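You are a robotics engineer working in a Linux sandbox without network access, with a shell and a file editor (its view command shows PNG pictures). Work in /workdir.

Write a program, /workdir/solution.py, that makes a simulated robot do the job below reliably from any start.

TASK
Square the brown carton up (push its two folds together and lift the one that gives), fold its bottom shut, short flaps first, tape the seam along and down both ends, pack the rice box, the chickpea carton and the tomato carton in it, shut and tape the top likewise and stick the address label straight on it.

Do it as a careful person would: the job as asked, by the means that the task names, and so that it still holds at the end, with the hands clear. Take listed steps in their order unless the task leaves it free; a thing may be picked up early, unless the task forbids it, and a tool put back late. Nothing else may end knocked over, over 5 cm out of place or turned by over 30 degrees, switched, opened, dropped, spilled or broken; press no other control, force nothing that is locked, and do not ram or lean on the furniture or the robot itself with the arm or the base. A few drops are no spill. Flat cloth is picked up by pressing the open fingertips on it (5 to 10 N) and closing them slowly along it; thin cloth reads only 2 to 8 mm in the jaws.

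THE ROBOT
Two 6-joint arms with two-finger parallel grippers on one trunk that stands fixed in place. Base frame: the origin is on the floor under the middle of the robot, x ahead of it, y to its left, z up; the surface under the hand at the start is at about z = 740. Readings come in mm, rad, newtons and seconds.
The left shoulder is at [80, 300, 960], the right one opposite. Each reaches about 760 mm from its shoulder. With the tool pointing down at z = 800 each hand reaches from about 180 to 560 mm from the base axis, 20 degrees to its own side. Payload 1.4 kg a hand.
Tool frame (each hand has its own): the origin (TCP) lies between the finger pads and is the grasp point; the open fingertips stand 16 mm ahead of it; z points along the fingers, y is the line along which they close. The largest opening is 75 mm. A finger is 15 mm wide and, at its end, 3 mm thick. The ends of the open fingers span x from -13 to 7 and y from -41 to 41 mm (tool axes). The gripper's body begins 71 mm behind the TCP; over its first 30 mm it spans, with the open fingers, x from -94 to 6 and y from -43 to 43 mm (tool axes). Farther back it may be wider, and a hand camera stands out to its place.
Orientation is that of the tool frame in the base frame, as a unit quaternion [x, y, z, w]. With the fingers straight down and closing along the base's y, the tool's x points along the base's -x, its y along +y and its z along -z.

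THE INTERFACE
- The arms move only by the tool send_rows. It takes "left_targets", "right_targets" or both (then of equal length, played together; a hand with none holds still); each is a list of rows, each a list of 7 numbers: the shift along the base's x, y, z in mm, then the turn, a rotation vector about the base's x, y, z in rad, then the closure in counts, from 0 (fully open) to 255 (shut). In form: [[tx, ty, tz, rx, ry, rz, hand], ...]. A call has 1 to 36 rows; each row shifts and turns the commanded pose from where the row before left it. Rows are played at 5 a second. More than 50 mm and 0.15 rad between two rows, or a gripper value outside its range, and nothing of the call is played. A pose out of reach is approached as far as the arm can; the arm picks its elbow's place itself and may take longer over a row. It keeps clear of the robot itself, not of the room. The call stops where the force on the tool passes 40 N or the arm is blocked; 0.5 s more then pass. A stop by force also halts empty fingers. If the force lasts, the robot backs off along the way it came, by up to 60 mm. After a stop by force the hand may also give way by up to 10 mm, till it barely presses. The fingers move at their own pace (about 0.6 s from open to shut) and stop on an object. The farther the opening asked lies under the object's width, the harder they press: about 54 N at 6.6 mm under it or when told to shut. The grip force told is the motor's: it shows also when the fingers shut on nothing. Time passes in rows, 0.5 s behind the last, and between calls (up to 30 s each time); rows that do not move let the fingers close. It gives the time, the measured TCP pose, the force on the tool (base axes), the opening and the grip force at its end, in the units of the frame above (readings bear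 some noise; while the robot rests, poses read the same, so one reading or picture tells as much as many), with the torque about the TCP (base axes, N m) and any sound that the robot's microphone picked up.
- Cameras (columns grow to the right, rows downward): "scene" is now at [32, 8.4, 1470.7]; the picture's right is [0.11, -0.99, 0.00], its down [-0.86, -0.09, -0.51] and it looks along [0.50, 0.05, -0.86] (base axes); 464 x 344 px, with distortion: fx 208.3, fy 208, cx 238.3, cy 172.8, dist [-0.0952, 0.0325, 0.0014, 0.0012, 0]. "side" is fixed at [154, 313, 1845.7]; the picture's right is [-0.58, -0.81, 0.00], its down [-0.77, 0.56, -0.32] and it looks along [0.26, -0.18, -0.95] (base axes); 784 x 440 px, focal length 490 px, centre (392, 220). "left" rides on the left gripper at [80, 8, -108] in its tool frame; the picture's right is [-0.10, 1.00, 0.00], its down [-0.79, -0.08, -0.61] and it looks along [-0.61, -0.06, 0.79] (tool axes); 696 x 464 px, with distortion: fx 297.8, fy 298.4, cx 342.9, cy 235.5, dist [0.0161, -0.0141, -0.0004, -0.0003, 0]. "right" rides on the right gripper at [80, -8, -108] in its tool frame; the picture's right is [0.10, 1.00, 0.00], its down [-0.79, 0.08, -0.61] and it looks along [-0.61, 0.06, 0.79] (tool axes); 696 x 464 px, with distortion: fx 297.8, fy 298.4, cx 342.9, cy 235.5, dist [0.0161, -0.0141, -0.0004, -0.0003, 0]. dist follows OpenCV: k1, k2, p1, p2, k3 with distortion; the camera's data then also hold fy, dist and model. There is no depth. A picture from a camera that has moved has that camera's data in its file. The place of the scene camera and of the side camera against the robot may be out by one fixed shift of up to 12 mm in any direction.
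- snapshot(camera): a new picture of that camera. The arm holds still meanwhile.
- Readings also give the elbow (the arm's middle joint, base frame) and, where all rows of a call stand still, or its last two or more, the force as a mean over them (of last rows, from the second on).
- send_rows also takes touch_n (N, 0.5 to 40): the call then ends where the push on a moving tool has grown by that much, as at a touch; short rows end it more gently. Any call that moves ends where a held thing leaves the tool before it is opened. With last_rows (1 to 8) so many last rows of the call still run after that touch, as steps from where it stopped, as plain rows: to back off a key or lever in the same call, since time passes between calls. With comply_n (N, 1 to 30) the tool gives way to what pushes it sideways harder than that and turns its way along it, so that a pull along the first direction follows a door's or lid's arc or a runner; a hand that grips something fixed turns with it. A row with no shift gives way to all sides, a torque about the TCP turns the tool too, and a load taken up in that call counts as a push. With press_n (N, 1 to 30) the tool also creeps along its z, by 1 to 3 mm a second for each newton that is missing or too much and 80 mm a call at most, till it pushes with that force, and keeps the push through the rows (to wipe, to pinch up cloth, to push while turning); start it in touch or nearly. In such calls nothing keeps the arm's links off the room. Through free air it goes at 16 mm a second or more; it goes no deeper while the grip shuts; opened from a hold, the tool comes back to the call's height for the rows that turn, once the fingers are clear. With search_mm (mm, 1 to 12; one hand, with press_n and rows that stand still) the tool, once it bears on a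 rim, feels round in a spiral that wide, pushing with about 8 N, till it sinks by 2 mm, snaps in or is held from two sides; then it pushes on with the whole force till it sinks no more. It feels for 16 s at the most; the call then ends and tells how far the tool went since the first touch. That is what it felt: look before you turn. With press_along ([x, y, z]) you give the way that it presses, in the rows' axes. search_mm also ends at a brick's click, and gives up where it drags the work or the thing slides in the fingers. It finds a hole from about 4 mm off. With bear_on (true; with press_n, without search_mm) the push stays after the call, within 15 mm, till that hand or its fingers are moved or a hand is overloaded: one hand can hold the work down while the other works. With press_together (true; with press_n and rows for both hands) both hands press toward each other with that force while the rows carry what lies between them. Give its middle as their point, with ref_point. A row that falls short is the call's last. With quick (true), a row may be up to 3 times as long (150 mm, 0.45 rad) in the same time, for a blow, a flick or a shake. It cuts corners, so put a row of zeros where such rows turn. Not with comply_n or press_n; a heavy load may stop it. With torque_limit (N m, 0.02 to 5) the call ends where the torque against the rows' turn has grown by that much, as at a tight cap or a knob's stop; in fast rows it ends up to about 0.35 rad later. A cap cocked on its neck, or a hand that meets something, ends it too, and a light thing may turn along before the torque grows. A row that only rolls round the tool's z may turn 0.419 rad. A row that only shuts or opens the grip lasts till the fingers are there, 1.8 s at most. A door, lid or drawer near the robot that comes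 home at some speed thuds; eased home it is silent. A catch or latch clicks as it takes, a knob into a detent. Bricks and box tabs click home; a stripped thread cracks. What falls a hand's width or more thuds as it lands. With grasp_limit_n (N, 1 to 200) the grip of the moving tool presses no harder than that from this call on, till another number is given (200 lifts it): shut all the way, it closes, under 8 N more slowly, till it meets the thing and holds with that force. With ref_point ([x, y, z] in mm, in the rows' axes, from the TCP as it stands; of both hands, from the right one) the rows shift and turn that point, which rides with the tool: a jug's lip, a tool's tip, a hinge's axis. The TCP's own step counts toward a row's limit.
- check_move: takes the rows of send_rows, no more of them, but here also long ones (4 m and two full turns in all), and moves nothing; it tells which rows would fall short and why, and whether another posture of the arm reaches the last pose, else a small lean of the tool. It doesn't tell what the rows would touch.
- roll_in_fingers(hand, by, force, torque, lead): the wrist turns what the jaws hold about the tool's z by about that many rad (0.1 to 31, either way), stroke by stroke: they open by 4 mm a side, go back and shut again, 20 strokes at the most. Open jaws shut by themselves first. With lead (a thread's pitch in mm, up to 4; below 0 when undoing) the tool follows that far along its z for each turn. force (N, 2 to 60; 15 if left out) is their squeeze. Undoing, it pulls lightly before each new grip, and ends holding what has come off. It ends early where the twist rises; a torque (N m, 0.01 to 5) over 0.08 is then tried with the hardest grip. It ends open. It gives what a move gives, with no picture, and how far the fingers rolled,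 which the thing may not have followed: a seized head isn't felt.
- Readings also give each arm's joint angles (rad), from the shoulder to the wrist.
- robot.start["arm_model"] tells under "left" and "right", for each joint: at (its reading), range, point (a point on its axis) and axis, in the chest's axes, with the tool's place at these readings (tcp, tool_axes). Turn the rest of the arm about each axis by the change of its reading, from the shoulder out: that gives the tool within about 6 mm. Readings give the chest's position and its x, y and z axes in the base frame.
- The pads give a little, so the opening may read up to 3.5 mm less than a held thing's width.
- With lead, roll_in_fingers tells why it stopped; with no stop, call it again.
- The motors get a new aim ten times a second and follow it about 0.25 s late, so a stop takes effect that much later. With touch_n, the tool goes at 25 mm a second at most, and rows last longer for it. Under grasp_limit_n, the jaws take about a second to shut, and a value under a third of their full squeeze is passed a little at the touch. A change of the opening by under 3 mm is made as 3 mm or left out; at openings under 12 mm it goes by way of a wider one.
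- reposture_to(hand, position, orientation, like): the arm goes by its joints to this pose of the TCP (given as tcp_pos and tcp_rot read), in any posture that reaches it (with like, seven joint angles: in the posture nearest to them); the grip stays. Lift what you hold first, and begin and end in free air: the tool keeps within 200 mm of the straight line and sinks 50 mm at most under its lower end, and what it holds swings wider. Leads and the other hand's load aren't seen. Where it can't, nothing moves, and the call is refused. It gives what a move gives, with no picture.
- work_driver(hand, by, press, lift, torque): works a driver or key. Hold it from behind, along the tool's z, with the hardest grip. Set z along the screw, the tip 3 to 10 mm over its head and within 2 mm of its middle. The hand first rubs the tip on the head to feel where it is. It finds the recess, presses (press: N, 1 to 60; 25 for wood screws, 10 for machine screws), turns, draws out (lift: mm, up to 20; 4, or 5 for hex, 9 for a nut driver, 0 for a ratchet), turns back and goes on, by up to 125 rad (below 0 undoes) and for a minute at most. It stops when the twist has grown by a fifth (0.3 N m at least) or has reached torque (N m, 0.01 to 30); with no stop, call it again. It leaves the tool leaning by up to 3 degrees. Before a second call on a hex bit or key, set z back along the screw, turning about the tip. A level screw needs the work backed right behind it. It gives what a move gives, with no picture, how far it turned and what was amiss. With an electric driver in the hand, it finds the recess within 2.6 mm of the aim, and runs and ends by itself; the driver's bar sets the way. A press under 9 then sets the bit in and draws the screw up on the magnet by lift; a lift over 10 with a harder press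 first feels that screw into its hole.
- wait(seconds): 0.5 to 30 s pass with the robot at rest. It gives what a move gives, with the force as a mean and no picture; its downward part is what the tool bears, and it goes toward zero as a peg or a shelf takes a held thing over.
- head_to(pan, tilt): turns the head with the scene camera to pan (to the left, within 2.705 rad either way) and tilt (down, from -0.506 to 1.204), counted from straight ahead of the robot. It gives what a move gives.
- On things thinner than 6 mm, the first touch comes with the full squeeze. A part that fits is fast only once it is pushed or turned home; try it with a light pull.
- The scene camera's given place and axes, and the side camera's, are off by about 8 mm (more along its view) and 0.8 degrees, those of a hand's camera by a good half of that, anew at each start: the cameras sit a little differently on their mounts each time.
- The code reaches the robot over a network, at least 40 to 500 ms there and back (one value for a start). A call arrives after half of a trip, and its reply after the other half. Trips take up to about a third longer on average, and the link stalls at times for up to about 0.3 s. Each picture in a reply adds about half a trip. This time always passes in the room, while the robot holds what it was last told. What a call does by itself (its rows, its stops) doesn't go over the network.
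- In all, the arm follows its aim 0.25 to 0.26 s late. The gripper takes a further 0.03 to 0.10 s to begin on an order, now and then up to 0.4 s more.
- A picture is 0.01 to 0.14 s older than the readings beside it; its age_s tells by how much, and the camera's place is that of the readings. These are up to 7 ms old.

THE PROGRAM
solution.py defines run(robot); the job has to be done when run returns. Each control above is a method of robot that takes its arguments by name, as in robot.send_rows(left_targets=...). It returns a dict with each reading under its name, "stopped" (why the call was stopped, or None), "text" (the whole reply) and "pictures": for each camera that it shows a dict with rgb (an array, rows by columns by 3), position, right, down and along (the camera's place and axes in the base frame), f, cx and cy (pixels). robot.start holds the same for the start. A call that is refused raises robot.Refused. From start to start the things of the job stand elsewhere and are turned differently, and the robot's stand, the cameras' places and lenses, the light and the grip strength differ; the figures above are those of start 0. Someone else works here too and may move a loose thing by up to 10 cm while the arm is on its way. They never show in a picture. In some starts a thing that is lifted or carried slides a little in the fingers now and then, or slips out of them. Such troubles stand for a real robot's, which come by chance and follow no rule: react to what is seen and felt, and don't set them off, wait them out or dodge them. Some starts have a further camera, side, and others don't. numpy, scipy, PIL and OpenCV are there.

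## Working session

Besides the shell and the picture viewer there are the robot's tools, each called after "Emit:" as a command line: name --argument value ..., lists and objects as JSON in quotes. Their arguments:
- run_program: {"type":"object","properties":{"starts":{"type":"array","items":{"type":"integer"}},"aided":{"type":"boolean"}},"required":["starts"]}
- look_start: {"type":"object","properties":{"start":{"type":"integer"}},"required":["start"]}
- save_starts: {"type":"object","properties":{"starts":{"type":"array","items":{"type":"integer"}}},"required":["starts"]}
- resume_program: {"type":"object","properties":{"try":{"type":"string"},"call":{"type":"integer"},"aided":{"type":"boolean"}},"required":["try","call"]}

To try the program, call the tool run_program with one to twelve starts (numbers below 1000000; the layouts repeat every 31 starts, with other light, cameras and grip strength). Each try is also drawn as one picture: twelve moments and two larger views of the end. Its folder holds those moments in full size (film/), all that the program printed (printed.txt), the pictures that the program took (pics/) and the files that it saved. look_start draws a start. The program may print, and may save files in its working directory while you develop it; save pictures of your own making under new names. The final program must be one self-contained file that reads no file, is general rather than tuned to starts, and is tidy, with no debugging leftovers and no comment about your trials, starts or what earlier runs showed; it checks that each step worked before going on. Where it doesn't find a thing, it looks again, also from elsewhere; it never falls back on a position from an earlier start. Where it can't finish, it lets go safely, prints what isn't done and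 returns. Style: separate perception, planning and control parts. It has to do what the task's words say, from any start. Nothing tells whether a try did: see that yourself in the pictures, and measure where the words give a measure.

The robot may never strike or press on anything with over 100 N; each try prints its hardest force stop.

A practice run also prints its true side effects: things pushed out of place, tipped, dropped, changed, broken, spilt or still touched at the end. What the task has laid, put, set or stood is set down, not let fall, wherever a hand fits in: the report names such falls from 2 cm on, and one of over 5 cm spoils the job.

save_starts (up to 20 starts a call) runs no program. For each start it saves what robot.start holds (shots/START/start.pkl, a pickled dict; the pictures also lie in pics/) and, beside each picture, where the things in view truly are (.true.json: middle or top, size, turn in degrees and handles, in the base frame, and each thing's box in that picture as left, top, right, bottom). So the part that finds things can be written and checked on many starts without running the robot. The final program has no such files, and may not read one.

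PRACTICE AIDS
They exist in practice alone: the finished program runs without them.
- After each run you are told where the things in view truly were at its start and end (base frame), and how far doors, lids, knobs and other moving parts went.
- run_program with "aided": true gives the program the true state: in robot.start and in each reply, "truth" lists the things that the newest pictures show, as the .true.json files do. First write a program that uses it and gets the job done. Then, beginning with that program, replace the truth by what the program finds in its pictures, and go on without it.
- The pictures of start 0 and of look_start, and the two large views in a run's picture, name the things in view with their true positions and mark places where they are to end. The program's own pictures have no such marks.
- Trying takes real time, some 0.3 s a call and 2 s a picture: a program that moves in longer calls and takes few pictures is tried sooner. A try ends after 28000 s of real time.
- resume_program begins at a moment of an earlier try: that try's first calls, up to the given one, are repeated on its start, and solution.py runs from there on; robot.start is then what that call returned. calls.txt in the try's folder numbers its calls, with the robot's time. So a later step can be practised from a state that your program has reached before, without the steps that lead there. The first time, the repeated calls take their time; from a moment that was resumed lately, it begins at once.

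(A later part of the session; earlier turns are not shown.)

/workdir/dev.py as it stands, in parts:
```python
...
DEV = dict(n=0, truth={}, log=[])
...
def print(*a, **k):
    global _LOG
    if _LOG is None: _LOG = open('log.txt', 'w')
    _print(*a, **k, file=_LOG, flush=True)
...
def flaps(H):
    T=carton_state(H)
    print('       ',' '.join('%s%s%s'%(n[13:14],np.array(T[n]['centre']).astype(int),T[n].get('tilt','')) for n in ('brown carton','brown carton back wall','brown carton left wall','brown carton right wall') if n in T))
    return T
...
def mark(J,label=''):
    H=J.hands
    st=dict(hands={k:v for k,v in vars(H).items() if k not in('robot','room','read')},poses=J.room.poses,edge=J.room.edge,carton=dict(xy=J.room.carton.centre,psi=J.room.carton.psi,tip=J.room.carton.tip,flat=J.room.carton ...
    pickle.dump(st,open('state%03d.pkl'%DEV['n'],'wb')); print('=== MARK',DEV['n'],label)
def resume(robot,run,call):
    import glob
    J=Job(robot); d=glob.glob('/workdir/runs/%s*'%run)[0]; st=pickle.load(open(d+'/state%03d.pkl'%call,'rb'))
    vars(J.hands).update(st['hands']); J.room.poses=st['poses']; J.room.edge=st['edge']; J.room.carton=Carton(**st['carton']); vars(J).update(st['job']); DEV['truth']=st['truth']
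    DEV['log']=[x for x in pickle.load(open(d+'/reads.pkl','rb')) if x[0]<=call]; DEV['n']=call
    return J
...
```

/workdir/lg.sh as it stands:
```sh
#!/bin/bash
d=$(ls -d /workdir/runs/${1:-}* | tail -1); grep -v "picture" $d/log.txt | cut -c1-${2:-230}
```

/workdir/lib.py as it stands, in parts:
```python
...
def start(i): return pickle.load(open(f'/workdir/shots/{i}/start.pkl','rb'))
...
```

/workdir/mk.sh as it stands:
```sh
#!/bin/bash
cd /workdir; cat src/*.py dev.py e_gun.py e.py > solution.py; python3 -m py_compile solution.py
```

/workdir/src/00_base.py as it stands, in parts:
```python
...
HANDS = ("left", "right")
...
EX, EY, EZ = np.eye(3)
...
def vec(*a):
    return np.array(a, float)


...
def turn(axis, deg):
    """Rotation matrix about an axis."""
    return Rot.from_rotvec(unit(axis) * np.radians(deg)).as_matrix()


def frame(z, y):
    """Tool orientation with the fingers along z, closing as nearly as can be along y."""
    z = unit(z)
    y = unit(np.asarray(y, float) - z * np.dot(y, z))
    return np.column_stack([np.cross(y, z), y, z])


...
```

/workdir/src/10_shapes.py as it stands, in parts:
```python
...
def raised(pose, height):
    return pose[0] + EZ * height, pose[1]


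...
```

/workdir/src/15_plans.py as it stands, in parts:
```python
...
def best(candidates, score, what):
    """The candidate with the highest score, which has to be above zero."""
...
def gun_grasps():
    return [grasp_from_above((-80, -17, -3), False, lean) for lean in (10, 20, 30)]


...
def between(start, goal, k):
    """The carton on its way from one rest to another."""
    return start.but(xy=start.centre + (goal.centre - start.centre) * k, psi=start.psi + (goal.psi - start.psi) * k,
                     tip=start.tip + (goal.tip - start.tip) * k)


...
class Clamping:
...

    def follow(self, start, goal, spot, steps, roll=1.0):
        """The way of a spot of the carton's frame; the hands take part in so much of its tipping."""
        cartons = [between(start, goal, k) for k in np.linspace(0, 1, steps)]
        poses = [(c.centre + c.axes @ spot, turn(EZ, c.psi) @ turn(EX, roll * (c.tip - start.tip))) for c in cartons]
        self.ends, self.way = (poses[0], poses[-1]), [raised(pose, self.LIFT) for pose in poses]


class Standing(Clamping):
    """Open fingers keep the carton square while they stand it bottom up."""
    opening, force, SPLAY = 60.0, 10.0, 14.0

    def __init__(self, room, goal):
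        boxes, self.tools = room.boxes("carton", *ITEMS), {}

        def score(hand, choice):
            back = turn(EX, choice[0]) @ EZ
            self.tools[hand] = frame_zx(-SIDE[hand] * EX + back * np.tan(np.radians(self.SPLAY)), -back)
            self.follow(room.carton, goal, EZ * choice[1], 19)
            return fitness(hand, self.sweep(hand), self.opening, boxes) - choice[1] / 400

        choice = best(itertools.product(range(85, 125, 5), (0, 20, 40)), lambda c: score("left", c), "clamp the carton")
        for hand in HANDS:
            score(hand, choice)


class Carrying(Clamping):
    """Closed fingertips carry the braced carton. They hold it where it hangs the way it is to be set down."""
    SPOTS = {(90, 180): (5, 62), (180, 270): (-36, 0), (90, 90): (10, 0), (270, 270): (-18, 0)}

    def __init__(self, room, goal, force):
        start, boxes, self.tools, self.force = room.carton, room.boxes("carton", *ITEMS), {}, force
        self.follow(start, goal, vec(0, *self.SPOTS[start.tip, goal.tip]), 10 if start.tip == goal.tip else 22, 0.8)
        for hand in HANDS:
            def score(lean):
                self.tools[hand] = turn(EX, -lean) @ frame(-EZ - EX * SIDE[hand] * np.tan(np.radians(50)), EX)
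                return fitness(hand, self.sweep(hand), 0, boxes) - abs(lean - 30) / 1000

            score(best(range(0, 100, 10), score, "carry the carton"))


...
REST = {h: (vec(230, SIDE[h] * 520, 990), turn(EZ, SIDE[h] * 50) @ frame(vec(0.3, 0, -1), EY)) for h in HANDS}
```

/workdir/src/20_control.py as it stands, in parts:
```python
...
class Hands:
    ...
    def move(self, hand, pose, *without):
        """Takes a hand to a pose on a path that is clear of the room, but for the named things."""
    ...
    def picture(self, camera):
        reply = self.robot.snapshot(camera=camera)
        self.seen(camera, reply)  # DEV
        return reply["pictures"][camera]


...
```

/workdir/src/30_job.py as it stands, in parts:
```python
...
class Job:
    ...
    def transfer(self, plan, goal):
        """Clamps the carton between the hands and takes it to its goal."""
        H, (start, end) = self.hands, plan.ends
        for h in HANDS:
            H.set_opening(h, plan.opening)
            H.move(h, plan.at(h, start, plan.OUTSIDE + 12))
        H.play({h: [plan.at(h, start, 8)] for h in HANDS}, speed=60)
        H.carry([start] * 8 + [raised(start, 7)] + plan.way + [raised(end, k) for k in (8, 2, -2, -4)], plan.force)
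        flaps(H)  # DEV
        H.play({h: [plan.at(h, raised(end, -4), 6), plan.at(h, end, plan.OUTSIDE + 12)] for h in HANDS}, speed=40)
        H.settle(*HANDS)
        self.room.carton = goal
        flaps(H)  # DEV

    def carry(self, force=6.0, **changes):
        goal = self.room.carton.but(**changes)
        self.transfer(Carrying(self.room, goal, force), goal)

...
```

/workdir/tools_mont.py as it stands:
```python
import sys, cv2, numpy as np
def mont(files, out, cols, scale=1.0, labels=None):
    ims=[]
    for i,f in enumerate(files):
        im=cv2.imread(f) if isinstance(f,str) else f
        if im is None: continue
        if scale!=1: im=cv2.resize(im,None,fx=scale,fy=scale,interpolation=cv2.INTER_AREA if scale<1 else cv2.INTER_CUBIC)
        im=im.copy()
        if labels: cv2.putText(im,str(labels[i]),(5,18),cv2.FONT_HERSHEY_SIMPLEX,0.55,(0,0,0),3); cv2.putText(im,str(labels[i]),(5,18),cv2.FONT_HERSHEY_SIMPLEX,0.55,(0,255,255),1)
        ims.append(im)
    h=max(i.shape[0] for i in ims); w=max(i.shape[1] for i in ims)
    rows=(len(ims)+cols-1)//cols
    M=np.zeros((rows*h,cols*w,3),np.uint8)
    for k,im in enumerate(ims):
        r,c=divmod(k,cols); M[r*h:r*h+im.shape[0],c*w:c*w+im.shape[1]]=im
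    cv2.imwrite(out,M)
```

View /workdir/runs/047_start20/film.png

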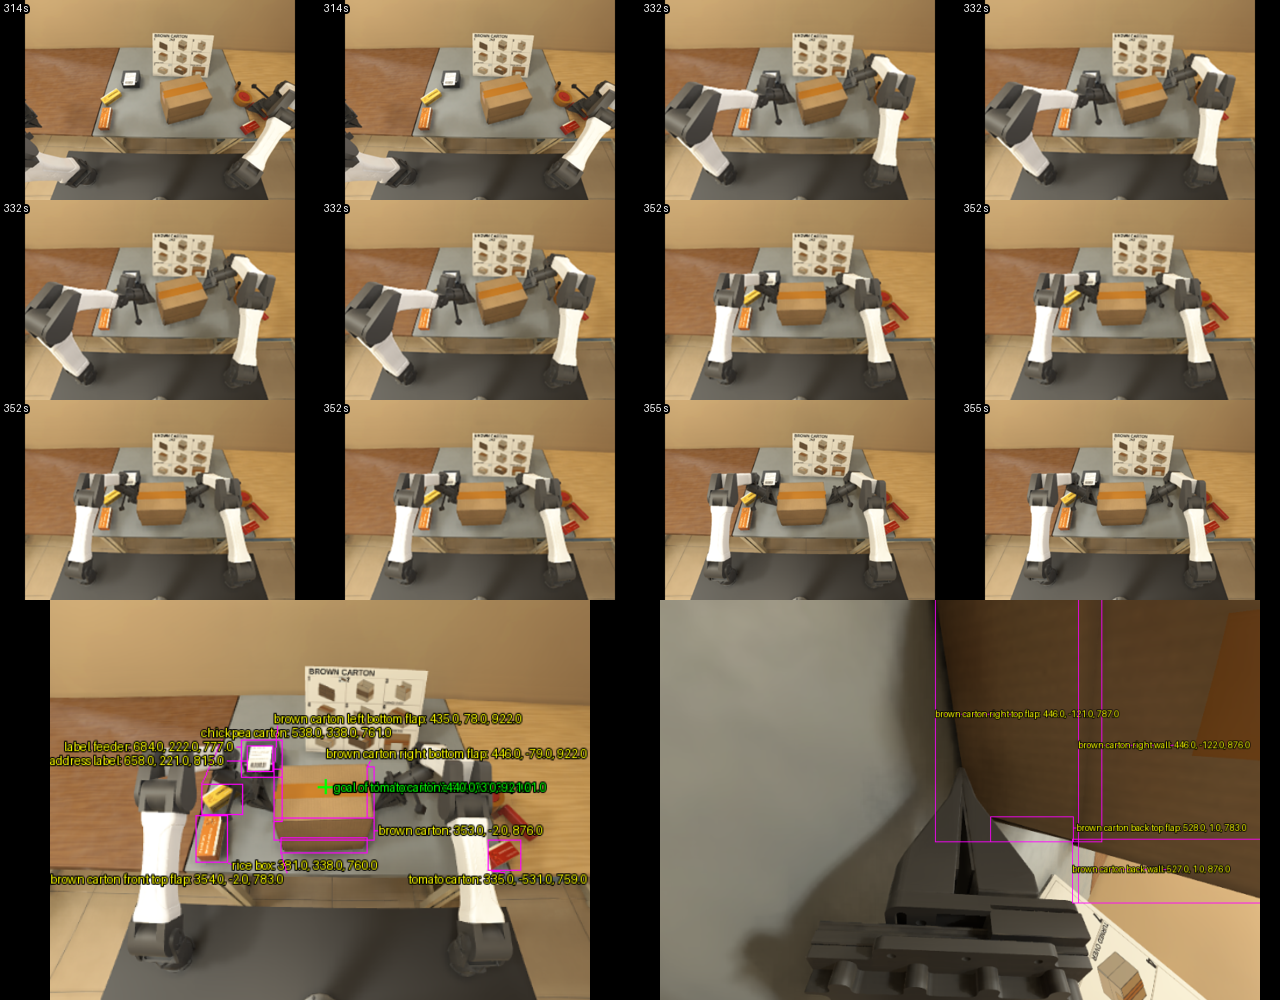

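```bash
cd /workdir; sed -i 's/(90, 180): (5, 62)/(90, 180): (-8, -62)/' src/15_plans.py; cat > e.py <<'E'
def exp(robot):
    J=resume(robot,'046_start20',174); H=J.hands; room=J.room
    J.carry(xy=(480,0),psi=90,tip=180)
    J.eyes.find_carton()
    mark(J,'lying')
    T=DEV['last_truth']
    if 'dry' not in os.getcwd() and abs(T['brown carton back wall' if 'brown carton back wall' in T else 'brown carton']['centre'][2]-876)<12: return
    J.carry(xy=(450,10),psi=90,tip=270)
    J.eyes.find_carton()
    mark(J,'upright')
    for h in HANDS: H.move(h,REST[h])
    H.picture('scene'); flaps(H); mark(J,'rest')
E
./mk.sh; python3 dry.py 20 046_start20 174 | cut -c1-200
```

```text
    best carry the carton 0.96 70
    best carry the carton 0.96 70
=== MARK 181 lying
    best carry the carton 0.97 60
    best carry the carton 0.97 60
=== MARK 188 upright
=== MARK 192 rest
calls 18 t 378.1
```

Emit:
resume_program --try "046_start20" --call 174 --aided true

```text
start 20: the program ran to its end; ended at 383 s after 20 calls; force stops 0; side effects: none; picture: runs/048_start20/film.png
truly, at the start (base frame, mm): brown carton middle [498.0, -26.0, 742.0], turned -85.0 degrees; rice box middle [381.0, 338.0, 760.0], turned 3.0 degrees; brown carton inside top [454.0, -30.0, 828.0], turned -85.0 degrees; chickpea carton middle [424.0, 209.0, 761.0], turned 163.0 degrees; tomato carton middle [335.0, -531.0, 759.0], turned 114.0 degrees; address label middle [658.0, 221.0, 815.0], turned -88.0 degrees; brown carton back bottom flap middle [419.0, -203.0, 752.0], turned to 0.0 degrees (shut 90.0, open 0.0); brown carton front bottom flap middle [405.0, -34.0, 742.0], turned to 0.0 degrees (shut 90.0, open 0.0); brown carton left bottom flap middle [406.0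, 2.0, 749.0], turned to 0.0 degrees (shut 90.0, open 0.0); brown carton back wall middle [512.0, -195.0, 752.0], turned to 178.0 degrees (shut 90.0, open 0.0); brown carton left wall middle [496.0, 9.0, 749.0], turned to 2.0 degrees (shut 90.0, open 0.0); brown carton left top flap middle [585.0, 16.0, 749.0], turned to 0.0 degrees (shut 90.0, open 0.0); brown carton back top flap middle [606.0, -188.0, 752.0], turned to 0.0 degrees (shut 90.0, open 0.0); label feeder middle [684.0, 222.0, 777.0], turned -88.0 degrees; brown carton front top flap middle [592.0, -19.0, 742.0], turned to 0.0 degrees (shut 90.0, open 0.0); red tape gun middle [556.0, -405.0, 769.0], turned 7.0 degrees
truly, at the end (base frame, mm): brown carton middle [550.0, 10.0, 792.0], turned -92.0 degrees; rice box middle [381.0, 338.0, 760.0], turned 3.0 degrees; brown carton inside top [463.0, 12.0, 748.0], turned -92.0 degrees; chickpea carton middle [538.0, 338.0, 761.0], turned 136.0 degrees; tomato carton middle [335.0, -531.0, 759.0], turned 114.0 degrees; address label middle [658.0, 221.0, 815.0], turned -88.0 degrees; red tape gun middle [511.0, -571.0, 769.0], turned 28.0 degrees
truly, parts that move: brown carton back bottom flap turns from 90 (shut) to 0 (open) degrees: 0 at the start, 0 to 90.3 on the way, 90.2 at the end; brown carton front bottom flap turns from 90 (shut) to 0 (open) degrees: 0 at the start, 0 to 90.2 on the way, 90.1 at the end; brown carton left bottom flap turns from 90 (shut) to 0 (open) degrees: 0 at the start, 0 to 92.5 on the way, 89.9 at the end; brown carton back wall turns from 90 (shut) to 0 (open) degrees: 178 at the start, 92.3 to 178 on the way, 92.3 at the end; brown carton left wall turns from 90 (shut) to 0 (open) degrees: 2 at the start, 2 to 87.7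 on the way, 87.7 at the end; brown carton left top flap turns from 90 (shut) to 0 (open) degrees: 0 at the start, 0 to 1.1 on the way, 1 at the end; brown carton back top flap turns from 90 (shut) to 0 (open) degrees: 0 at the start, 0 to 1 on the way, 0.8 at the end; brown carton front top flap turns from 90 (shut) to 0 (open) degrees: 0 at the start, -1.3 to 0 on the way, -0.7 at the end
```

```bash
cd /workdir; ./lg.sh 048 200
```

```text
    best carry the carton 0.96 70
    best carry the carton 0.96 70
175 t342.2 | l [377 170 872] e[0.  0.2 -0.2] r[0 0 0] F[1 0 0] o0.0 
176 t345.1 | r [389 -178 872] e[0.1 -0.7 -1.6] r[0 0 0] F[0 -1 0] o0.0 
177 t346.3 | l [378 140 872] e[-0.9 -0.7 0.2] r[0 0 0] F[0 0 1] o0.0 | r [388 -148 872] e[-1.  0.5 0.6] r[0 0 0] F[0 0 1] o0.0 
178 t353.7 | l [476 132 894] e[0. 0. 0.] r[0 0 0] F[2 8 3] o0.0 | r [475 -132 892] e[0. 0. 0.] r[0 0 0] F[2 -6 0] o0.0 
     bbf=90 btf=1 bw=92 fbf=90 ftf=-1 lbf=90 ltf=1 lw=87 rbf=90 rtf=0 rw=87 | 
        [510   0 906]139 b[397  -5 774] l[456 119 840] r[ 451 -124  840]
180 t355.9 | l [473 174 901] e[-1.6 -8.8 3.4] r[-2 1 0] F[-3 0 1] o0.0 | r [473 -174 901] e[-2.5 9.3 5.3] r[3 1 0] F[-1 1 -1] o0.0 
     bbf=90 btf=0 fbf=90 ftf=0 lbf=90 ltf=1 lw=87 rbf=90 rtf=0 rw=87 | 
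        [368  15 915]180 l[357 133 828] r[ 379 -109  828]
     bbf=90 btf=0 fbf=90 ftf=0 lbf=90 ltf=1 lw=87 rbf=90 rtf=0 rw=87 | 
   carton 180 [368.   12.  828.5] 95.0 was [480.    0.  828.5] 90
=== MARK 182 lying
    best carry the carton 0.44 50
    best carry the carton 0.97 60
183 t359.3 | l [310 181 836] e[-0.5 -0. -0.1] r[0 0 -1] F[1 1 -1] o0.0 
184 t363.1 | r [339 -165 835] e[0.8 -0.  0.4] r[0 0 0] F[0 0 -1] o0.0 
185 t364.3 | l [312 151 836] e[-0.2 -0.5 0.7] r[0 0 0] F[-1 0 -1] o0.0 | r [336 -135 835] e[-0.8 0.6 1. ] r[0 0 0] F[-1 0 0] o0.0 
186 t371.7 | l [456 142 831] e[0. 0. 0.] r[0 0 0] F[1 7 3] o0.0 | r [451 -122 831] e[0. 0. 0.] r[0 0 0] F[0 -7 3] o0.0 
     bbf=90 btf=0 bw=92 fbf=90 lbf=89 ltf=1 lw=87 rbf=89 rtf=0 rw=87 | inside [464  12 748] y-91 t | 
        [551  11 792]90 b[377   8 792] l[466 131 792] r[ 461 -113  792]
188 t373.9 | l [455 184 839] e[0.7 -10.9  5.6] r[-3 1 1] F[-2 0 1] o0.0 | r [453 -164 840] e[0.7 9.9 6. ] r[3 0 -1] F[-2 0 1] o0.0 
     btf=0 bw=92 fbf=90 ftf=0 lbf=89 ltf=1 lw=87 rbf=89 rtf=0 rw=87 | inside [463  12 748] y-92 t | 
        [550  10 792]90 b[376   9 792] l[467 131 792] r[ 459 -113  792]
     btf=0 bw=92 fbf=90 ftf=0 lbf=89 ltf=1 lw=87 rbf=89 rtf=0 rw=87 | inside [463  12 748] y-92 t | 
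   carton 270 [463.   9. 794.] 88.0 was [450.  10. 794.] 90
=== MARK 190 upright
191 t378.8 | l [230 520 990] e[0.4 -0.9 -0.6] r[0 0 0] F[1 1 1] o0.0 
192 t382.6 | r [230 -520 990] e[0.6 1.5 0.3] r[0 0 0] F[0 -1 1] o0.0 
      | inside [463  12 748] y-92 t | 
        [550  10 792]90
=== MARK 194 rest
```

```bash
cd /workdir; python3 - <<'E'
import re
s=open('src/15_plans.py').read()
a=s.index('    def follow(self, start, goal, spot'); b=s.index('class Standing(')
s=s[:a]+'''    def follow(self, start, goal, spot, steps):
        """The way of a spot of the carton's frame."""
        cartons = [between(start, goal, k) for k in np.linspace(0, 1, steps)]
        poses = [(c.centre + c.axes @ spot, turn(EZ, c.psi) @ turn(EX, c.tip - start.tip)) for c in cartons]
        self.ends, self.way = (poses[0], poses[-1]), [raised(pose, self.LIFT) for pose in poses]

    def tumble(self, start, goal, spot, steps):
        """The way of a spot from which the carton swings a quarter turn; it comes down rolling over its lowest edge."""
        corners = start.local.corners() * vec(0, 1, 1)
        edge = corners[np.argmin(corners @ between(start, goal, 0.5).axes[2])]
        first, last = (c.centre + c.axes @ edge for c in (start, goal))
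        shares, poses = np.linspace(0, 1, steps), []
        for k in shares:
            c = between(start, goal, k)
            poses.append((first + (last - first) * min(1, 2 * k) + c.axes @ (spot - edge),
                          turn(EZ, c.psi) @ turn(EX, min(100 * k, 70))))
        self.ends = poses[0], poses[-1]
        self.way = [raised(pose, np.interp(k, (0, 0.4, 0.7, 1), (14, 26, 26, 12))) for k, pose in zip(shares, poses)]


'''+s[b:]
s=s.replace("        self.follow(start, goal, vec(0, *self.SPOTS[start.tip, goal.tip]), 10 if start.tip == goal.tip else 22, 0.8)\n",
"""        spot = vec(0, *self.SPOTS[start.tip, goal.tip])
        if start.tip == goal.tip:
            self.follow(start, goal, spot, 10)
        else:
            self.tumble(start, goal, spot, 22)
""")
open('src/15_plans.py','w').write(s)
E
sed -i 's/xy=(480,0),psi=90,tip=180/xy=(500,0),psi=90,tip=180/' e.py
./mk.sh; python3 dry.py 20 046_start20 174 | cut -c1-200
```

```text
    best carry the carton 0.96 70
    best carry the carton 0.96 70
=== MARK 181 lying
    best carry the carton 0.97 60
    best carry the carton 0.98 50
=== MARK 188 upright
=== MARK 192 rest
calls 18 t 377.50000000000006
```

Emit:
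resume_program --try "046_start20" --call 174 --aided true

```text
start 20: the program ran to its end; ended at 382 s after 20 calls; force stops 0; side effects: none; picture: runs/049_start20/film.png
truly, at the start (base frame, mm): brown carton middle [498.0, -26.0, 742.0], turned -85.0 degrees; rice box middle [381.0, 338.0, 760.0], turned 3.0 degrees; brown carton inside top [454.0, -30.0, 828.0], turned -85.0 degrees; chickpea carton middle [424.0, 209.0, 761.0], turned 163.0 degrees; tomato carton middle [335.0, -531.0, 759.0], turned 114.0 degrees; address label middle [658.0, 221.0, 815.0], turned -88.0 degrees; brown carton back bottom flap middle [419.0, -203.0, 752.0], turned to 0.0 degrees (shut 90.0, open 0.0); brown carton front bottom flap middle [405.0, -34.0, 742.0], turned to 0.0 degrees (shut 90.0, open 0.0); brown carton left bottom flap middle [406.0, 2.0, 749.0], turned to 0.0 degrees (shut 90.0, open 0.0); brown carton back wall middle [512.0, -195.0, 752.0], turned to 178.0 degrees (shut 90.0, open 0.0); brown carton left wall middle [496.0, 9.0, 749.0], turned to 2.0 degrees (shut 90.0, open 0.0); brown carton left top flap middle [585.0, 16.0, 749.0], turned to 0.0 degrees (shut 90.0, open 0.0); brown carton back top flap middle [606.0, -188.0, 752.0], turned to 0.0 degrees (shut 90.0, open 0.0); label feeder middle [684.0, 222.0, 777.0], turned -88.0 degrees; brown carton front top flap middle [592.0, -19.0, 742.0], turned to 0.0 degrees (shut 90.0, open 0.0); red tape gun middle [556.0, -405.0, 769.0], turned 7.0 degrees
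truly, at the end (base frame, mm): brown carton middle [545.0, 12.0, 792.0], turned -91.0 degrees; rice box middle [381.0, 338.0, 760.0], turned 3.0 degrees; brown carton inside top [458.0, 13.0, 748.0], turned -91.0 degrees; chickpea carton middle [538.0, 338.0, 761.0], turned 136.0 degrees; tomato carton middle [335.0, -531.0, 759.0], turned 114.0 degrees; address label middle [658.0, 221.0, 815.0], turned -88.0 degrees; red tape gun middle [511.0, -571.0, 769.0], turned 28.0 degrees
truly, parts that move: brown carton back bottom flap turns from 90 (shut) to 0 (open) degrees: 0 at the start, 0 to 90.3 on the way, 90.2 at the end; brown carton front bottom flap turns from 90 (shut) to 0 (open) degrees: 0 at the start, 0 to 90.2 on the way, 90.1 at the end; brown carton left bottom flap turns from 90 (shut) to 0 (open) degrees: 0 at the start, 0 to 92.5 on the way, 89.9 at the end; brown carton back wall turns from 90 (shut) to 0 (open) degrees: 178 at the start, 92.3 to 178 on the way, 92.3 at the end; brown carton left wall turns from 90 (shut) to 0 (open) degrees: 2 at the start, 2 to 87.7 on the way, 87.7 at the end; brown carton left top flap turns from 90 (shut) to 0 (open) degrees: 0 at the start, 0 to 1.1 on the way, 1 at the end; brown carton back top flap turns from 90 (shut) to 0 (open) degrees: 0 at the start, 0 to 0.9 on the way, 0.8 at the end; brown carton front top flap turns from 90 (shut) to 0 (open) degrees: 0 at the start, -1.2 to 0 on the way, -1 at the end
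```

```bash
cd /workdir; ./lg.sh 049 170
```

```text
    best carry the carton 0.96 70
    best carry the carton 0.96 70
175 t342.2 | l [377 170 872] e[-0.4 0. -0.6] r[0 0 0] F[1 0 -2] o0.0 
176 t345.1 | r [389 -178 872] e[0.1 -1.5 -1. ] r[0 0 0] F[1 0 -1] o0.0 
177 t346.3 | l [378 140 872] e[-0.3 -0.2 0.1] r[0 0 0] F[0 0 0] o0.0 | r [388 -148 872] e[-1.  1.6 0.6] r[0 0 0] F[0 -1 -1] o0.0 
178 t353.7 | l [494 132 894] e[0. 0. 0.] r[0 0 0] F[0 7 3] o0.0 | r [493 -132 892] e[0. 0. 0.] r[0 0 0] F[-1 -6 1] o0.0 
     bbf=90 btf=0 bw=92 fbf=90 ftf=-1 lbf=90 ltf=1 lw=87 rbf=90 rtf=0 rw=87 | 
        [523   0 918]152 b[441  -5 765] l[484 119 842] r[ 479 -124  842]
180 t355.9 | l [493 174 901] e[0.8 -8.2 2.6] r[-2 0 0] F[0 0 0] o0.0 | r [493 -174 901] e[-0.6 9.9 6.3] r[2 1 0] F[-2 0 1] o0.0 
     bbf=90 btf=0 fbf=90 ftf=-1 lbf=90 ltf=1 lw=87 rbf=90 rtf=0 rw=87 | 
        [483   2 915]180 l[500 120 828] r[ 465 -121  828]
     bbf=90 btf=0 fbf=90 ftf=-1 lbf=90 ltf=1 lw=87 rbf=90 rtf=0 rw=87 | 
   carton 180 [482.5  -0.5 828.5] 82.0 was [500.    0.  828.5] 90
=== MARK 182 lying
    best carry the carton 0.97 60
    best carry the carton 0.98 50
183 t359.2 | l [463 178 835] e[0.4 -0.  0.7] r[0 0 0] F[1 1 0] o0.0 
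184 t362.2 | r [416 -167 836] e[-0.  0.3 -1. ] r[1 0 0] F[1 0 0] o0.0 
185 t363.4 | l [459 148 835] e[-1.2 -0.8 -0.1] r[0 0 -1] F[1 0 0] o0.0 | r [420 -137 836] e[-0.8 -0.2 0.6] r[0 0 0] F[0 0 0] o0.0 
186 t370.8 | l [451 139 836] e[0. 0. 0.] r[0 0 0] F[1 7 4] o0.0 | r [457 -124 829] e[0. 0. 0.] r[0 0 0] F[1 -9 1] o0.0 
     bbf=90 btf=0 bw=92 ftf=-1 lbf=89 ltf=1 lw=87 rbf=89 rtf=0 rw=87 | inside [460  10 748] y-89 t | 
        [547  11 792]90 b[374   2 792] l[459 128 792] r[ 462 -115  792]
188 t372.9 | l [453 184 840] e[-1. -8.7 1.8] r[-3 1 0] F[-2 0 0] o0.0 | r [454 -164 839] e[1.7 11.4 7.1] r[3 1 -1] F[-2 0 1] o0.0 
     btf=0 bw=92 fbf=90 ftf=-1 lbf=89 ltf=1 lw=87 rbf=89 rtf=0 rw=87 | inside [458  13 748] y-91 t | 
        [545  12 792]90 b[372   7 792] l[459 132 792] r[ 457 -112  792]
     btf=0 bw=92 fbf=90 ftf=-1 lbf=89 ltf=1 lw=87 rbf=89 rtf=0 rw=87 | inside [458  13 748] y-91 t | 
   carton 270 [458.  10. 794.] 89.0 was [450.  10. 794.] 90
=== MARK 190 upright
191 t377.1 | l [230 520 990] e[0.3 0.1 -0.7] r[0 0 0] F[0 0 0] o0.0 
192 t381.4 | r [230 -520 990] e[-0.9 0.6 0.2] r[1 0 0] F[0 -1 1] o0.0 
      | inside [458  13 748] y-91 t | 
        [545  12 792]90
=== MARK 194 rest
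```

```bash
cd /workdir; python3 - <<'E'
s=open('src/15_plans.py').read()
s=s.replace("min(100 * k, 70)","min(120 * k, 85)").replace("(0, 0.4, 0.7, 1), (14, 26, 26, 12)","(0, 0.35, 0.6, 1), (14, 24, 6, 4)")
s=s.replace("for lean in","for lean in").replace("best(range(0, 100, 10), score, \"carry the carton\")","best(range(0, 110, 10), score, \"carry the carton\")")
open('src/15_plans.py','w').write(s)
s=open('src/30_job.py').read()
s=s.replace("[raised(end, k) for k in (8, 2, -2, -4)]","[raised(end, k) for k in (4, 0, -2, -4)]")
open('src/30_job.py','w').write(s)
E
./mk.sh; python3 dry.py 20 046_start20 174 | cut -c1-200
```

```text
    best carry the carton -0.59 80
Traceback (most recent call last):
  File "solution.py", line 1178, in run
  File "solution.py", line 1204, in exp
    J.carry(xy=(500,0),psi=90,tip=180)
    ~~~~~~~^^^^^^^^^^^^^^^^^^^^^^^^^^^
  File "solution.py", line 989, in carry
    self.transfer(Carrying(self.room, goal, force), goal)
  File "solution.py", line 596, in __init__
    score(best(range(0, 110, 10), score, "carry the carton"))
  File "solution.py", line 401, in best
    raise Failure("no way to " + what)
sol.Failure: no way to carry the carton
calls 0 t 339.1
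```

Emit:
resume_program --try "046_start20" --call 174 --aided true

```text
start 20: the program ran to its end; ended at 339 s after 0 calls; force stops 0; side effects: none; picture: runs/050_start20/film.png
truly, at the start (base frame, mm): brown carton middle [498.0, -26.0, 742.0], turned -85.0 degrees; rice box middle [381.0, 338.0, 760.0], turned 3.0 degrees; brown carton inside top [454.0, -30.0, 828.0], turned -85.0 degrees; chickpea carton middle [424.0, 209.0, 761.0], turned 163.0 degrees; tomato carton middle [335.0, -531.0, 759.0], turned 114.0 degrees; address label middle [658.0, 221.0, 815.0], turned -88.0 degrees; brown carton back bottom flap middle [419.0, -203.0, 752.0], turned to 0.0 degrees (shut 90.0, open 0.0); brown carton front bottom flap middle [405.0, -34.0, 742.0], turned to 0.0 degrees (shut 90.0, open 0.0); brown carton left bottom flap middle [406.0, 2.0, 749.0], turned to 0.0 degrees (shut 90.0, open 0.0); brown carton back wall middle [512.0, -195.0, 752.0], turned to 178.0 degrees (shut 90.0, open 0.0); brown carton left wall middle [496.0, 9.0, 749.0], turned to 2.0 degrees (shut 90.0, open 0.0); brown carton left top flap middle [585.0, 16.0, 749.0], turned to 0.0 degrees (shut 90.0, open 0.0); brown carton back top flap middle [606.0, -188.0, 752.0], turned to 0.0 degrees (shut 90.0, open 0.0); label feeder middle [684.0, 222.0, 777.0], turned -88.0 degrees; brown carton front top flap middle [592.0, -19.0, 742.0], turned to 0.0 degrees (shut 90.0, open 0.0); red tape gun middle [556.0, -405.0, 769.0], turned 7.0 degrees
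truly, at the end (base frame, mm): brown carton middle [367.0, -2.0, 876.0], turned -88.0 degrees; rice box middle [381.0, 338.0, 760.0], turned 3.0 degrees; brown carton inside top [454.0, 2.0, 921.0], turned -88.0 degrees; chickpea carton middle [538.0, 338.0, 761.0], turned 136.0 degrees; tomato carton middle [335.0, -531.0, 759.0], turned 114.0 degrees; address label middle [658.0, 221.0, 815.0], turned -88.0 degrees; brown carton left wall middle [449.0, 120.0, 876.0], turned to 87.7 degrees (shut 90.0, open 0.0); brown carton right wall middle [459.0, -123.0, 876.0], turned to 87.7 degrees (shut 90.0, open 0.0); brown carton right bottom flap middle [459.0, -80.0, 921.0], turned to 92.8 degrees (shut 90.0, open 0.0); brown carton left bottom flap middle [449.0, 77.0, 921.0], turned to 92.5 degrees (shut 90.0, open 0.0); brown carton left top flap middle [449.0, 120.0, 787.0], turned to 1.1 degrees (shut 90.0, open 0.0); brown carton right top flap middle [459.0, -123.0, 787.0], turned to -0.0 degrees (shut 90.0, open 0.0); brown carton front bottom flap middle [410.0, 0.0, 927.0], turned to 90.2 degrees (shut 90.0, open 0.0); brown carton back bottom flap middle [498.0, -3.0, 927.0], turned to 90.3 degrees (shut 90.0, open 0.0); brown carton front top flap middle [367.0, -2.0, 783.0], turned to -0.3 degrees (shut 90.0, open 0.0); label feeder middle [684.0, 222.0, 777.0], turned -88.0 degrees
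truly, parts that move: brown carton back bottom flap turns from 90 (shut) to 0 (open) degrees: 0 at the start, 0 to 90.3 on the way, 90.3 at the end; brown carton front bottom flap turns from 90 (shut) to 0 (open) degrees: 0 at the start, 0 to 90.2 on the way, 90.2 at the end; brown carton left bottom flap turns from 90 (shut) to 0 (open) degrees: 0 at the start, 0 to 92.5 on the way, 92.5 at the end; brown carton back wall turns from 90 (shut) to 0 (open) degrees: 178 at the start, 178 to 178 on the way, 178 at the end; brown carton left wall turns from 90 (shut) to 0 (open) degrees: 2 at the start, 2 to 87.7 on the way, 87.7 at the end; brown carton left top flap turns from 90 (shut) to 0 (open) degrees: 0 at the start, 0 to 1.1 on the way, 1.1 at the end; brown carton back top flap turns from 90 (shut) to 0 (open) degrees: 0 at the start, 0 to 0 on the way, 0 at the end; brown carton front top flap turns from 90 (shut) to 0 (open) degrees: 0 at the start, -0.3 to 0 on the way, -0.3 at the end
```

```bash
cd /workdir; ./lg.sh 050 170 | grep -e '^        ' -e carton
```

```text
    best carry the carton -0.59 80
         ~~~^^^^^^^
                  ~~~~~~~~^^^^^^^^^^^^^^^^^^^^^^^^
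    score(best(range(0, 110, 10), score, "carry the carton"))
          ~~~~^^^^^^^^^^^^^^^^^^^^^^^^^^^^^^^^^^^^^^^^^^^^^^
<run_path>.Failure: no way to carry the carton
```

```bash
cd /workdir; for r in "min(100 * k, 80)" "min(90 * k, 85)" "min(110 * k, 75)"; do sed -i -E "s/turn\(EX, min\([0-9]+ \* k, [0-9]+\)\)/turn(EX, $r)/" src/15_plans.py; ./mk.sh; echo $r; python3 dry.py 20 046_start20 174 | grep best | tr '\n' ' '; echo; done
```

```text
min(100 NOTES.md __pycache__ dev.py dry.py e.py e_gun.py exp_head.py kin.py lg.sh lib.py mk.sh pics rl.sh runs shots show.py solution.py src src_old start0 t1.py t10.py t11.py t12.py t13.py t14.py t15.py t16.py t17.py t18.py t19.py t2.py t3.py t4.py t5.py t6.py t7.py t8.py t9.py tools_mont.py v k, 80)
    best carry the carton 0.4 70     best carry the carton 0.4 70     best carry the carton 0.87 60     best carry the carton 0.97 60 
min(90 NOTES.md __pycache__ dev.py dry.py e.py e_gun.py exp_head.py kin.py lg.sh lib.py mk.sh pics rl.sh runs shots show.py solution.py src src_old start0 t1.py t10.py t11.py t12.py t13.py t14.py t15.py t16.py t17.py t18.py t19.py t2.py t3.py t4.py t5.py t6.py t7.py t8.py t9.py tools_mont.py v k, 85)
    best carry the carton -0.59 80     score(best(range(0, 110, 10), score, "carry the carton"))   File "solution.py", line 401, in best 
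min(110 NOTES.md __pycache__ dev.py dry.py e.py e_gun.py exp_head.py kin.py lg.sh lib.py mk.sh pics rl.sh runs shots show.py solution.py src src_old start0 t1.py t10.py t11.py t12.py t13.py t14.py t15.py t16.py t17.py t18.py t19.py t2.py t3.py t4.py t5.py t6.py t7.py t8.py t9.py tools_mont.py v k, 75)
    best carry the carton 0.96 70     best carry the carton 0.88 70     best carry the carton 0.97 60     best carry the carton 0.97 60 
```

Emit:
resume_program --try "046_start20" --call 174 --aided true

```text
start 20: the program ran to its end; ended at 384 s after 20 calls; force stops 0; side effects: none; picture: runs/051_start20/film.png
truly, at the start (base frame, mm): brown carton middle [498.0, -26.0, 742.0], turned -85.0 degrees; rice box middle [381.0, 338.0, 760.0], turned 3.0 degrees; brown carton inside top [454.0, -30.0, 828.0], turned -85.0 degrees; chickpea carton middle [424.0, 209.0, 761.0], turned 163.0 degrees; tomato carton middle [335.0, -531.0, 759.0], turned 114.0 degrees; address label middle [658.0, 221.0, 815.0], turned -88.0 degrees; brown carton back bottom flap middle [419.0, -203.0, 752.0], turned to 0.0 degrees (shut 90.0, open 0.0); brown carton front bottom flap middle [405.0, -34.0, 742.0], turned to 0.0 degrees (shut 90.0, open 0.0); brown carton left bottom flap middle [406.0, 2.0, 749.0], turned to 0.0 degrees (shut 90.0, open 0.0); brown carton back wall middle [512.0, -195.0, 752.0], turned to 178.0 degrees (shut 90.0, open 0.0); brown carton left wall middle [496.0, 9.0, 749.0], turned to 2.0 degrees (shut 90.0, open 0.0); brown carton left top flap middle [585.0, 16.0, 749.0], turned to 0.0 degrees (shut 90.0, open 0.0); brown carton back top flap middle [606.0, -188.0, 752.0], turned to 0.0 degrees (shut 90.0, open 0.0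); label feeder middle [684.0, 222.0, 777.0], turned -88.0 degrees; brown carton front top flap middle [592.0, -19.0, 742.0], turned to 0.0 degrees (shut 90.0, open 0.0); red tape gun middle [556.0, -405.0, 769.0], turned 7.0 degrees
truly, at the end (base frame, mm): brown carton middle [557.0, 10.0, 792.0], turned -92.0 degrees; rice box middle [381.0, 338.0, 760.0], turned 3.0 degrees; brown carton inside top [470.0, 13.0, 748.0], turned -92.0 degrees; chickpea carton middle [538.0, 338.0, 761.0], turned 136.0 degrees; tomato carton middle [335.0, -531.0, 759.0], turned 114.0 degrees; address label middle [658.0, 221.0, 815.0], turned -88.0 degrees; red tape gun middle [511.0, -571.0, 769.0], turned 28.0 degrees
truly, parts that move: brown carton back bottom flap turns from 90 (shut) to 0 (open) degrees: 0 at the start, 0 to 90.3 on the way, 90.2 at the end; brown carton front bottom flap turns from 90 (shut) to 0 (open) degrees: 0 at the start, 0 to 90.2 on the way, 90.1 at the end; brown carton left bottom flap turns from 90 (shut) to 0 (open) degrees: 0 at the start, 0 to 92.5 on the way, 89.9 at the end; brown carton back wall turns from 90 (shut) to 0 (open) degrees: 178 at the start, 92.3 to 178 on the way, 92.3 at the end; brown carton left wall turns from 90 (shut) to 0 (open) degrees: 2 at the start, 2 to 87.7 on the way, 87.7 at the end; brown carton left top flap turns from 90 (shut) to 0 (open) degrees: 0 at the start, 0 to 1.1 on the way, 1 at the end; brown carton back top flap turns from 90 (shut) to 0 (open) degrees: 0 at the start, 0 to 1.1 on the way, 1.1 at the end; brown carton front top flap turns from 90 (shut) to 0 (open) degrees: 0 at the start, -1.3 to 0 on the way, -1.2 at the end
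```

```bash
cd /workdir; ./lg.sh 051 170 | grep -e '^        ' -e carton -e '^178'
```

```text
    best carry the carton 0.96 70
    best carry the carton 0.88 70
178 t353.8 | l [494 132 896] e[0. 0. 0.] r[0 0 0] F[0 9 5] o0.0 | r [492 -132 892] e[0. 0. 0.] r[0 0 0] F[1 -6 1] o0.0 
        [512   0 915]180 l[513 119 828] r[ 511 -125  828]
        [512   0 915]180 l[512 118 828] r[ 512 -126  828]
   carton 180 [512.   -4.  828.5] 90.0 was [500.    0.  828.5] 90
    best carry the carton 0.97 60
    best carry the carton 0.97 60
        [554  10 792]90 b[380   6 792] l[469 130 792] r[ 465 -114  792]
        [557  10 792]90 b[383   9 792] l[474 132 792] r[ 466 -112  792]
   carton 270 [470.  10. 794.] 88.0 was [450.  10. 794.] 90
        [557  10 792]90
```

```bash
cd /workdir; cat lib.py | head -50; cat dry.py; python3 - <<'E'
import json,glob,numpy as np
for s in range(31):
    T={}
    for f in glob.glob(f'shots/{s}/pics/*.true.json'):
        d=json.load(open(f)); d=d if isinstance(d,list) else d.get('things',d)
        for t in d: T[t['name']]=t
    o='%2d'%s
    for n in ('brown carton','rice box','chickpea carton','tomato carton','red tape gun','address label'):
        t=T.get(n); o+=' | '+('%4d %4d %4d'%(t['centre'][0],t['centre'][1],t['yaw']) if t else ' '*14)
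    print(o)
E
```

```text
import glob,pickle,json,sys,os
for f in sorted(glob.glob('/workdir/src/*.py')): exec(compile(open(f).read(),f,'exec'))
from tools_mont import mont
np.set_printoptions(precision=1,suppress=True,linewidth=200)
def start(i): return pickle.load(open(f'/workdir/shots/{i}/start.pkl','rb'))
def truth(i):
    T={}
    for f in glob.glob(f'/workdir/shots/{i}/pics/*.true.json'):
        for t in json.load(open(f))['things']: T[t['name']]=t
    return T
def rundir(run): return sorted(glob.glob('/workdir/runs/*'))[-1] if run=='last' else glob.glob('/workdir/runs/%s*'%run)[0]
def pic(run,n): return pickle.load(open(glob.glob(rundir(run)+'/p%03d_*.pkl'%n)[0],'rb'))
def plots(series,cols=3,w=330,h=230,out='/workdir/v/a.png'):
    """series: list of (title, [(x,y),...])"""
    rows=(len(series)+cols-1)//cols; im=np.full((rows*h,cols*w,3),255,np.uint8)
    C=[(200,0,0),(0,0,220),(0,150,0),(0,140,220),(150,0,150),(0,0,0)]
    for k,(t,xs) in enumerate(series):
        X=np.concatenate([x for x,y in xs]);Y=np.concatenate([y for x,y in xs]); x0,x1,y0,y1=X.min(),X.max()+1e-9,Y.min(),Y.max()+1e-9
        ox,oy=(k%cols)*w,(k//cols)*h
        P=lambda x,y:(int(ox+10+(x-x0)/(x1-x0)*(w-20)),int(oy+h-10-(y-y0)/(y1-y0)*(h-35)))
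        cv2.rectangle(im,P(x0,y0),P(x1,y1),(180,180,180))
        if x0<0<x1: cv2.line(im,P(0,y0),P(0,y1),(200,200,200))
        if y0<0<y1: cv2.line(im,P(x0,0),P(x1,0),(200,200,200))
        for j,(x,y) in enumerate(xs):
            for u,v in zip(x,y): cv2.circle(im,P(u,v),2,C[j%6],-1)
        cv2.putText(im,'%s x[%.3g,%.3g] y[%.3g,%.3g]'%(t,x0,x1,y0,y1),(ox+5,oy+15),0,0.42,(0,0,0))
    cv2.imwrite(out,im)
def true_room(T):
    room=Room()
    for n in ITEMS:
        room.poses[n]=(np.array(T[n]['centre']),turn(EZ,T[n]['yaw']))
    if 'red tape gun' in T: room.poses[GUN]=(np.array(T['red tape gun']['centre']),turn(EZ,T['red tape gun']['yaw']))
    l=T['address label']; Rl=turn(EZ,l['yaw']); room.poses[FEEDER]=(np.array(l['centre']),Rl)
    room.carton=Carton(T['brown carton']['centre'],T['brown carton']['yaw']+180,flat=True)
    room.edge=min(room.parts(n)[0].moved(room.poses[n]).corners()[:,0].min() for n in ITEMS)
    return room
# kinematic dry run of solution.py
import sys,os,pickle,json,glob,numpy as np
src=open('/workdir/solution.py').read()
os.makedirs('/tmp/dry',exist_ok=True); os.chdir('/tmp/dry')
G={'__name__':'sol'}; exec(compile(src,'solution.py','exec'),G)
Rot=G['Rot']; Box=G['Box']; turn=G['turn']; EZ=G['EZ']; vec=G['vec']
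def truth(i):
    T={}
    for f in glob.glob(f'/workdir/shots/{i}/pics/*.true.json'):
        for t in json.load(open(f))['things']: T[t['name']]=t
    return T
class Fake:
    class Refused(Exception): pass
    def __init__(s,i,state=None):
        s.start=pickle.load(open(f'/workdir/shots/{i}/start.pkl','rb')); s.T=truth(i); s.start['truth']=list(s.T.values())
        if state: s.start.update(state)
        for o in os.environ.get('OBS','').split():
            n,v=o.split(':'); v=[float(x) for x in v.split(',')]
            for k,t in s.T.items():
                if n in k: t['centre'][:2]=v[:2]; t['yaw']=v[2]
        s.o={k:v for k,v in s.start.items() if k not in('pictures',)}; s.n=0
        s.M={h:G['ArmModel'](h) for h in G['HANDS']}; T=s.T
        s.obs={n[:4]:Box(T[n]['centre'],T[n]['size'],T[n]['yaw']) for n in('rice box','chickpea carton','tomato carton')}
        l=T['address label']; Rl=turn(EZ,l['yaw']); s.obs['feeder']=Box(np.array(l['centre'])+Rl[:,1]*26-EZ*38,[120,118,75],l['yaw'])
        if 'red tape gun' in T:
            g=T['red tape gun']; Rg=turn(EZ,g['yaw']); gc=np.array(g['centre'])
            s.obs['roll']=Box(gc+Rg@vec(36,7.5,0),[100,100,58],Rg); s.obs['handle']=Box(gc+Rg@vec(-89,-17,0),[128,24,36],Rg)
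        s.obs['table']=Box([800,0,640],[1100,2000,200],0); s.obs['beam']=Box([0,0,835],[260,900,80],0)
    def pose(s,h): return np.array(s.o[h+'_tcp_pos']),Rot.from_quat(s.o[h+'_tcp_rot']).as_matrix()
    def send_rows(s,left_targets=None,right_targets=None,**k):
        s.n+=1; rows={h:r for h,r in(('left',left_targets),('right',right_targets)) if r}; worst={}; s.o['stopped']=None; s.o['text']=''
        for i in range(len(next(iter(rows.values())))):
            sp={}
            for h in G['HANDS']:
                p,R=s.pose(h)
                if h in rows:
                    r=rows[h][i]; assert np.linalg.norm(r[:3])<=50 and np.linalg.norm(r[3:6])<=0.15 or k.get('quick')
                    r=np.array(r); ref=s.pose('right')[0]+k['ref_point'] if 'ref_point' in k and i==0 and h=='left' else locals().get('ref')
                    if 'ref_point' in k: p=ref+Rot.from_rotvec(r[3:6]).as_matrix()@(p-ref); ref=ref+(r[:3] if h=='right' else 0)
                    p=p+r[:3]; R=Rot.from_rotvec(r[3:6]).as_matrix()@R
                    s.o[h+'_opening']=max(75*(1-r[6]/255),24 if 'grasp_limit_n' in k else 0)
                sp[h]=G['spheres_at'](h,[(p,R)],s.o[h+'_opening'])[0]
                if h in rows:
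                    low=np.min(sp[h][:,2]-sp[h][:,3])-740
                    if 'touch_n' in k and low<0 and r[2]<0: p=p-EZ*low; s.o['stopped']='touch'; sp[h]=G['spheres_at'](h,[(p,R)],s.o[h+'_opening'])[0]
                    s.o[h+'_tcp_pos']=list(p); s.o[h+'_tcp_rot']=list(Rot.from_matrix(R).as_quat())
                    q,m=s.M[h].solve(p,R)
                    if m<0.03 and m<worst.get(h+' REACH',(9,))[0]: worst[h+' REACH']=(round(m,2),i,np.round(q,2).tolist(),np.round(p).tolist())
                    for n,b in list(s.obs.items())[3:4]+list(s.obs.items())[-2:]:
                        c=G['clearance'](sp[h],[b])
                        if c<(-1 if n=='table' else 5) and c<worst.get(h+' '+n,(99,))[0]: worst[h+' '+n]=(round(c),i)
            g=G['gap_between'](sp['left'],sp['right'])
            if g<15 and g<worst.get('hands',(99,))[0]: worst['hands']=(round(g),i)
            if s.o['stopped']: break
        s.o['clock']+=0.2*i+0.7
        if worst: print(s.n,str(worst).replace('np.float64',''))
        return dict(s.o)
    def snapshot(s,camera):
        s.n+=1; return dict(truth=list(s.T.values()),pictures={camera:s.start['pictures'][camera]},text='',stopped=None)
    def __getattr__(s,n):
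        def f(**k): s.n+=1; return dict(s.o)
        return f
state=None
if len(sys.argv)>3:
    state=[x for x in pickle.load(open(glob.glob('/workdir/runs/%s*'%sys.argv[2])[0]+'/reads.pkl','rb')) if x[0]<=int(sys.argv[3])][-1][1]
r=Fake(int(sys.argv[1]),state); G['run'](r); print('calls',r.n,'t',r.o['clock']); os.system("grep -v -e '^ *[0-9]* t' -e picture -e 'bbf' -e '^ *$' -e '^        ' log.txt")
 0 |  349  141  -77 |  352  550 -122 |  375  377 -141 |  418 -387   99 |  491 -219    7 |  545  368 -123
 1 |  352  139  -68 |  414  442  145 |  274  347   90 |  396 -405  -32 |  515 -240   -9 |  552  356 -106
 2 |  475  154  -92 |  379  538  -77 |  364  338 -162 |  433 -401  -43 |  466 -206    2 |  528  469  -87
 3 |  481  167  -76 |  457  514 -101 |  455  362   11 |  554 -406  161 |  514 -251    2 |  583  406  -94
 4 |  465  107  -90 |  395  490   48 |  453  309  -15 |  433 -404  -91 |  494 -277    0 |  570  358  -90
 5 |  442   -9  -84 |  426  395  -98 |  429  188 -163 |  405 -550  141 |                |  659  227  -99
 6 |  447  113  -77 |  458  475   -9 |  458  344   64 |  505 -454   26 |                |  680  339 -105
 7 |  425   41  -62 |  390  379   98 |  382  233   11 |  361 -480  -93 |  543 -302   -1 |  583  266  -81
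 8 |  524  119  -90 |  455  478   22 |  489  337  -74 |  451 -393  164 |  552 -242   -4 |  649  341  -67
 9 |  501   55  -85 |  412  443 -109 |  510  291 -141 |  519 -503 -177 |  583 -340   12 |  689  317 -101
10 |  368   50  -87 |  384  401 -133 |  351  266  180 |  395 -460  -93 |  421 -304   -7 |  538  325  -73
11 |  470   98 -111 |  381  443 -113 |  451  305  -19 |  362 -436 -179 |  493 -269   -7 |  592  394  -65
12 |  454   13  -95 |  439  341 -151 |  449  214   -7 |  359 -538 -109 |  483 -352    6 |  608  245 -110
13 |  517   27  -90 |  477  326  -51 |  527  207  175 |  520 -559  117 |  584 -359  -11 |  734  218  -55
14 |  457  103  -86 |  414  457   92 |  366  315   -6 |  452 -457  -31 |                |  542  345  -61
15 |  518  178  -82 |  374  452 -170 |  414  358   -6 |  511 -324 -173 |  522 -190    8 |  584  454 -101
16 |  364   56  -79 |  329  274 -136 |  459  298  107 |  357 -562   72 |  443 -368   -2 |  577  229 -101
17 |  431    8  -93 |  438  331    9 |  378  179   -3 |  423 -521 -170 |  471 -356   12 |  618  220  -95
18 |  407  -79  -65 |  382  315   99 |  462  138    8 |  414 -560  146 |  503 -429    1 |  504  272  -89
19 |  465    7  -90 |  364  353  -29 |  410  175   12 |  390 -547 -129 |  494 -377    0 |  570  258  -90
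20 |  498  -26  -85 |  381  338    3 |  424  209  163 |  335 -531  114 |  556 -405    7 |  658  221  -88
21 |  475   42  -95 |  429  337  175 |  481  252    6 |  356 -520   80 |  471 -345  -13 |  635  267 -123
22 |  506   90  -83 |  521  387 -166 |  478  285   11 |  485 -436 -102 |  517 -261  -14 |  674  339  -94
23 |  438    2  -90 |  480  380  -14 |  414  197   -1 |  440 -492  -17 |                |  639  257 -129
24 |  442   89  -84 |  411  440  -60 |  384  294   23 |  401 -453   43 |  542 -264   -5 |  606  314  -94
25 |  415   57  -90 |  338  437   72 |  383  301   18 |  363 -470 -106 |  444 -327    0 |  520  308  -90
26 |  423   56  -82 |  349  397  175 |  351  290  156 |  335 -463 -138 |  408 -299    2 |  564  332  -73
27 |  445   70  -96 |  494  433  -75 |  436  277 -101 |  357 -454 -117 |  500 -306   -1 |  571  268 -101
28 |  483  121  -84 |  471  448 -110 |  430  322    8 |  459 -484   90 |                |  669  275  -60
29 |                |  481  478  -51 |  492  279 -161 |  499 -459  177 |  544 -277    0 |  620  358  -90
30 |  406  -41  -91 |  463  277  -21 |  488  154  158 |  375 -556  -50 |  481 -393  -11 |  629  171  -93
```

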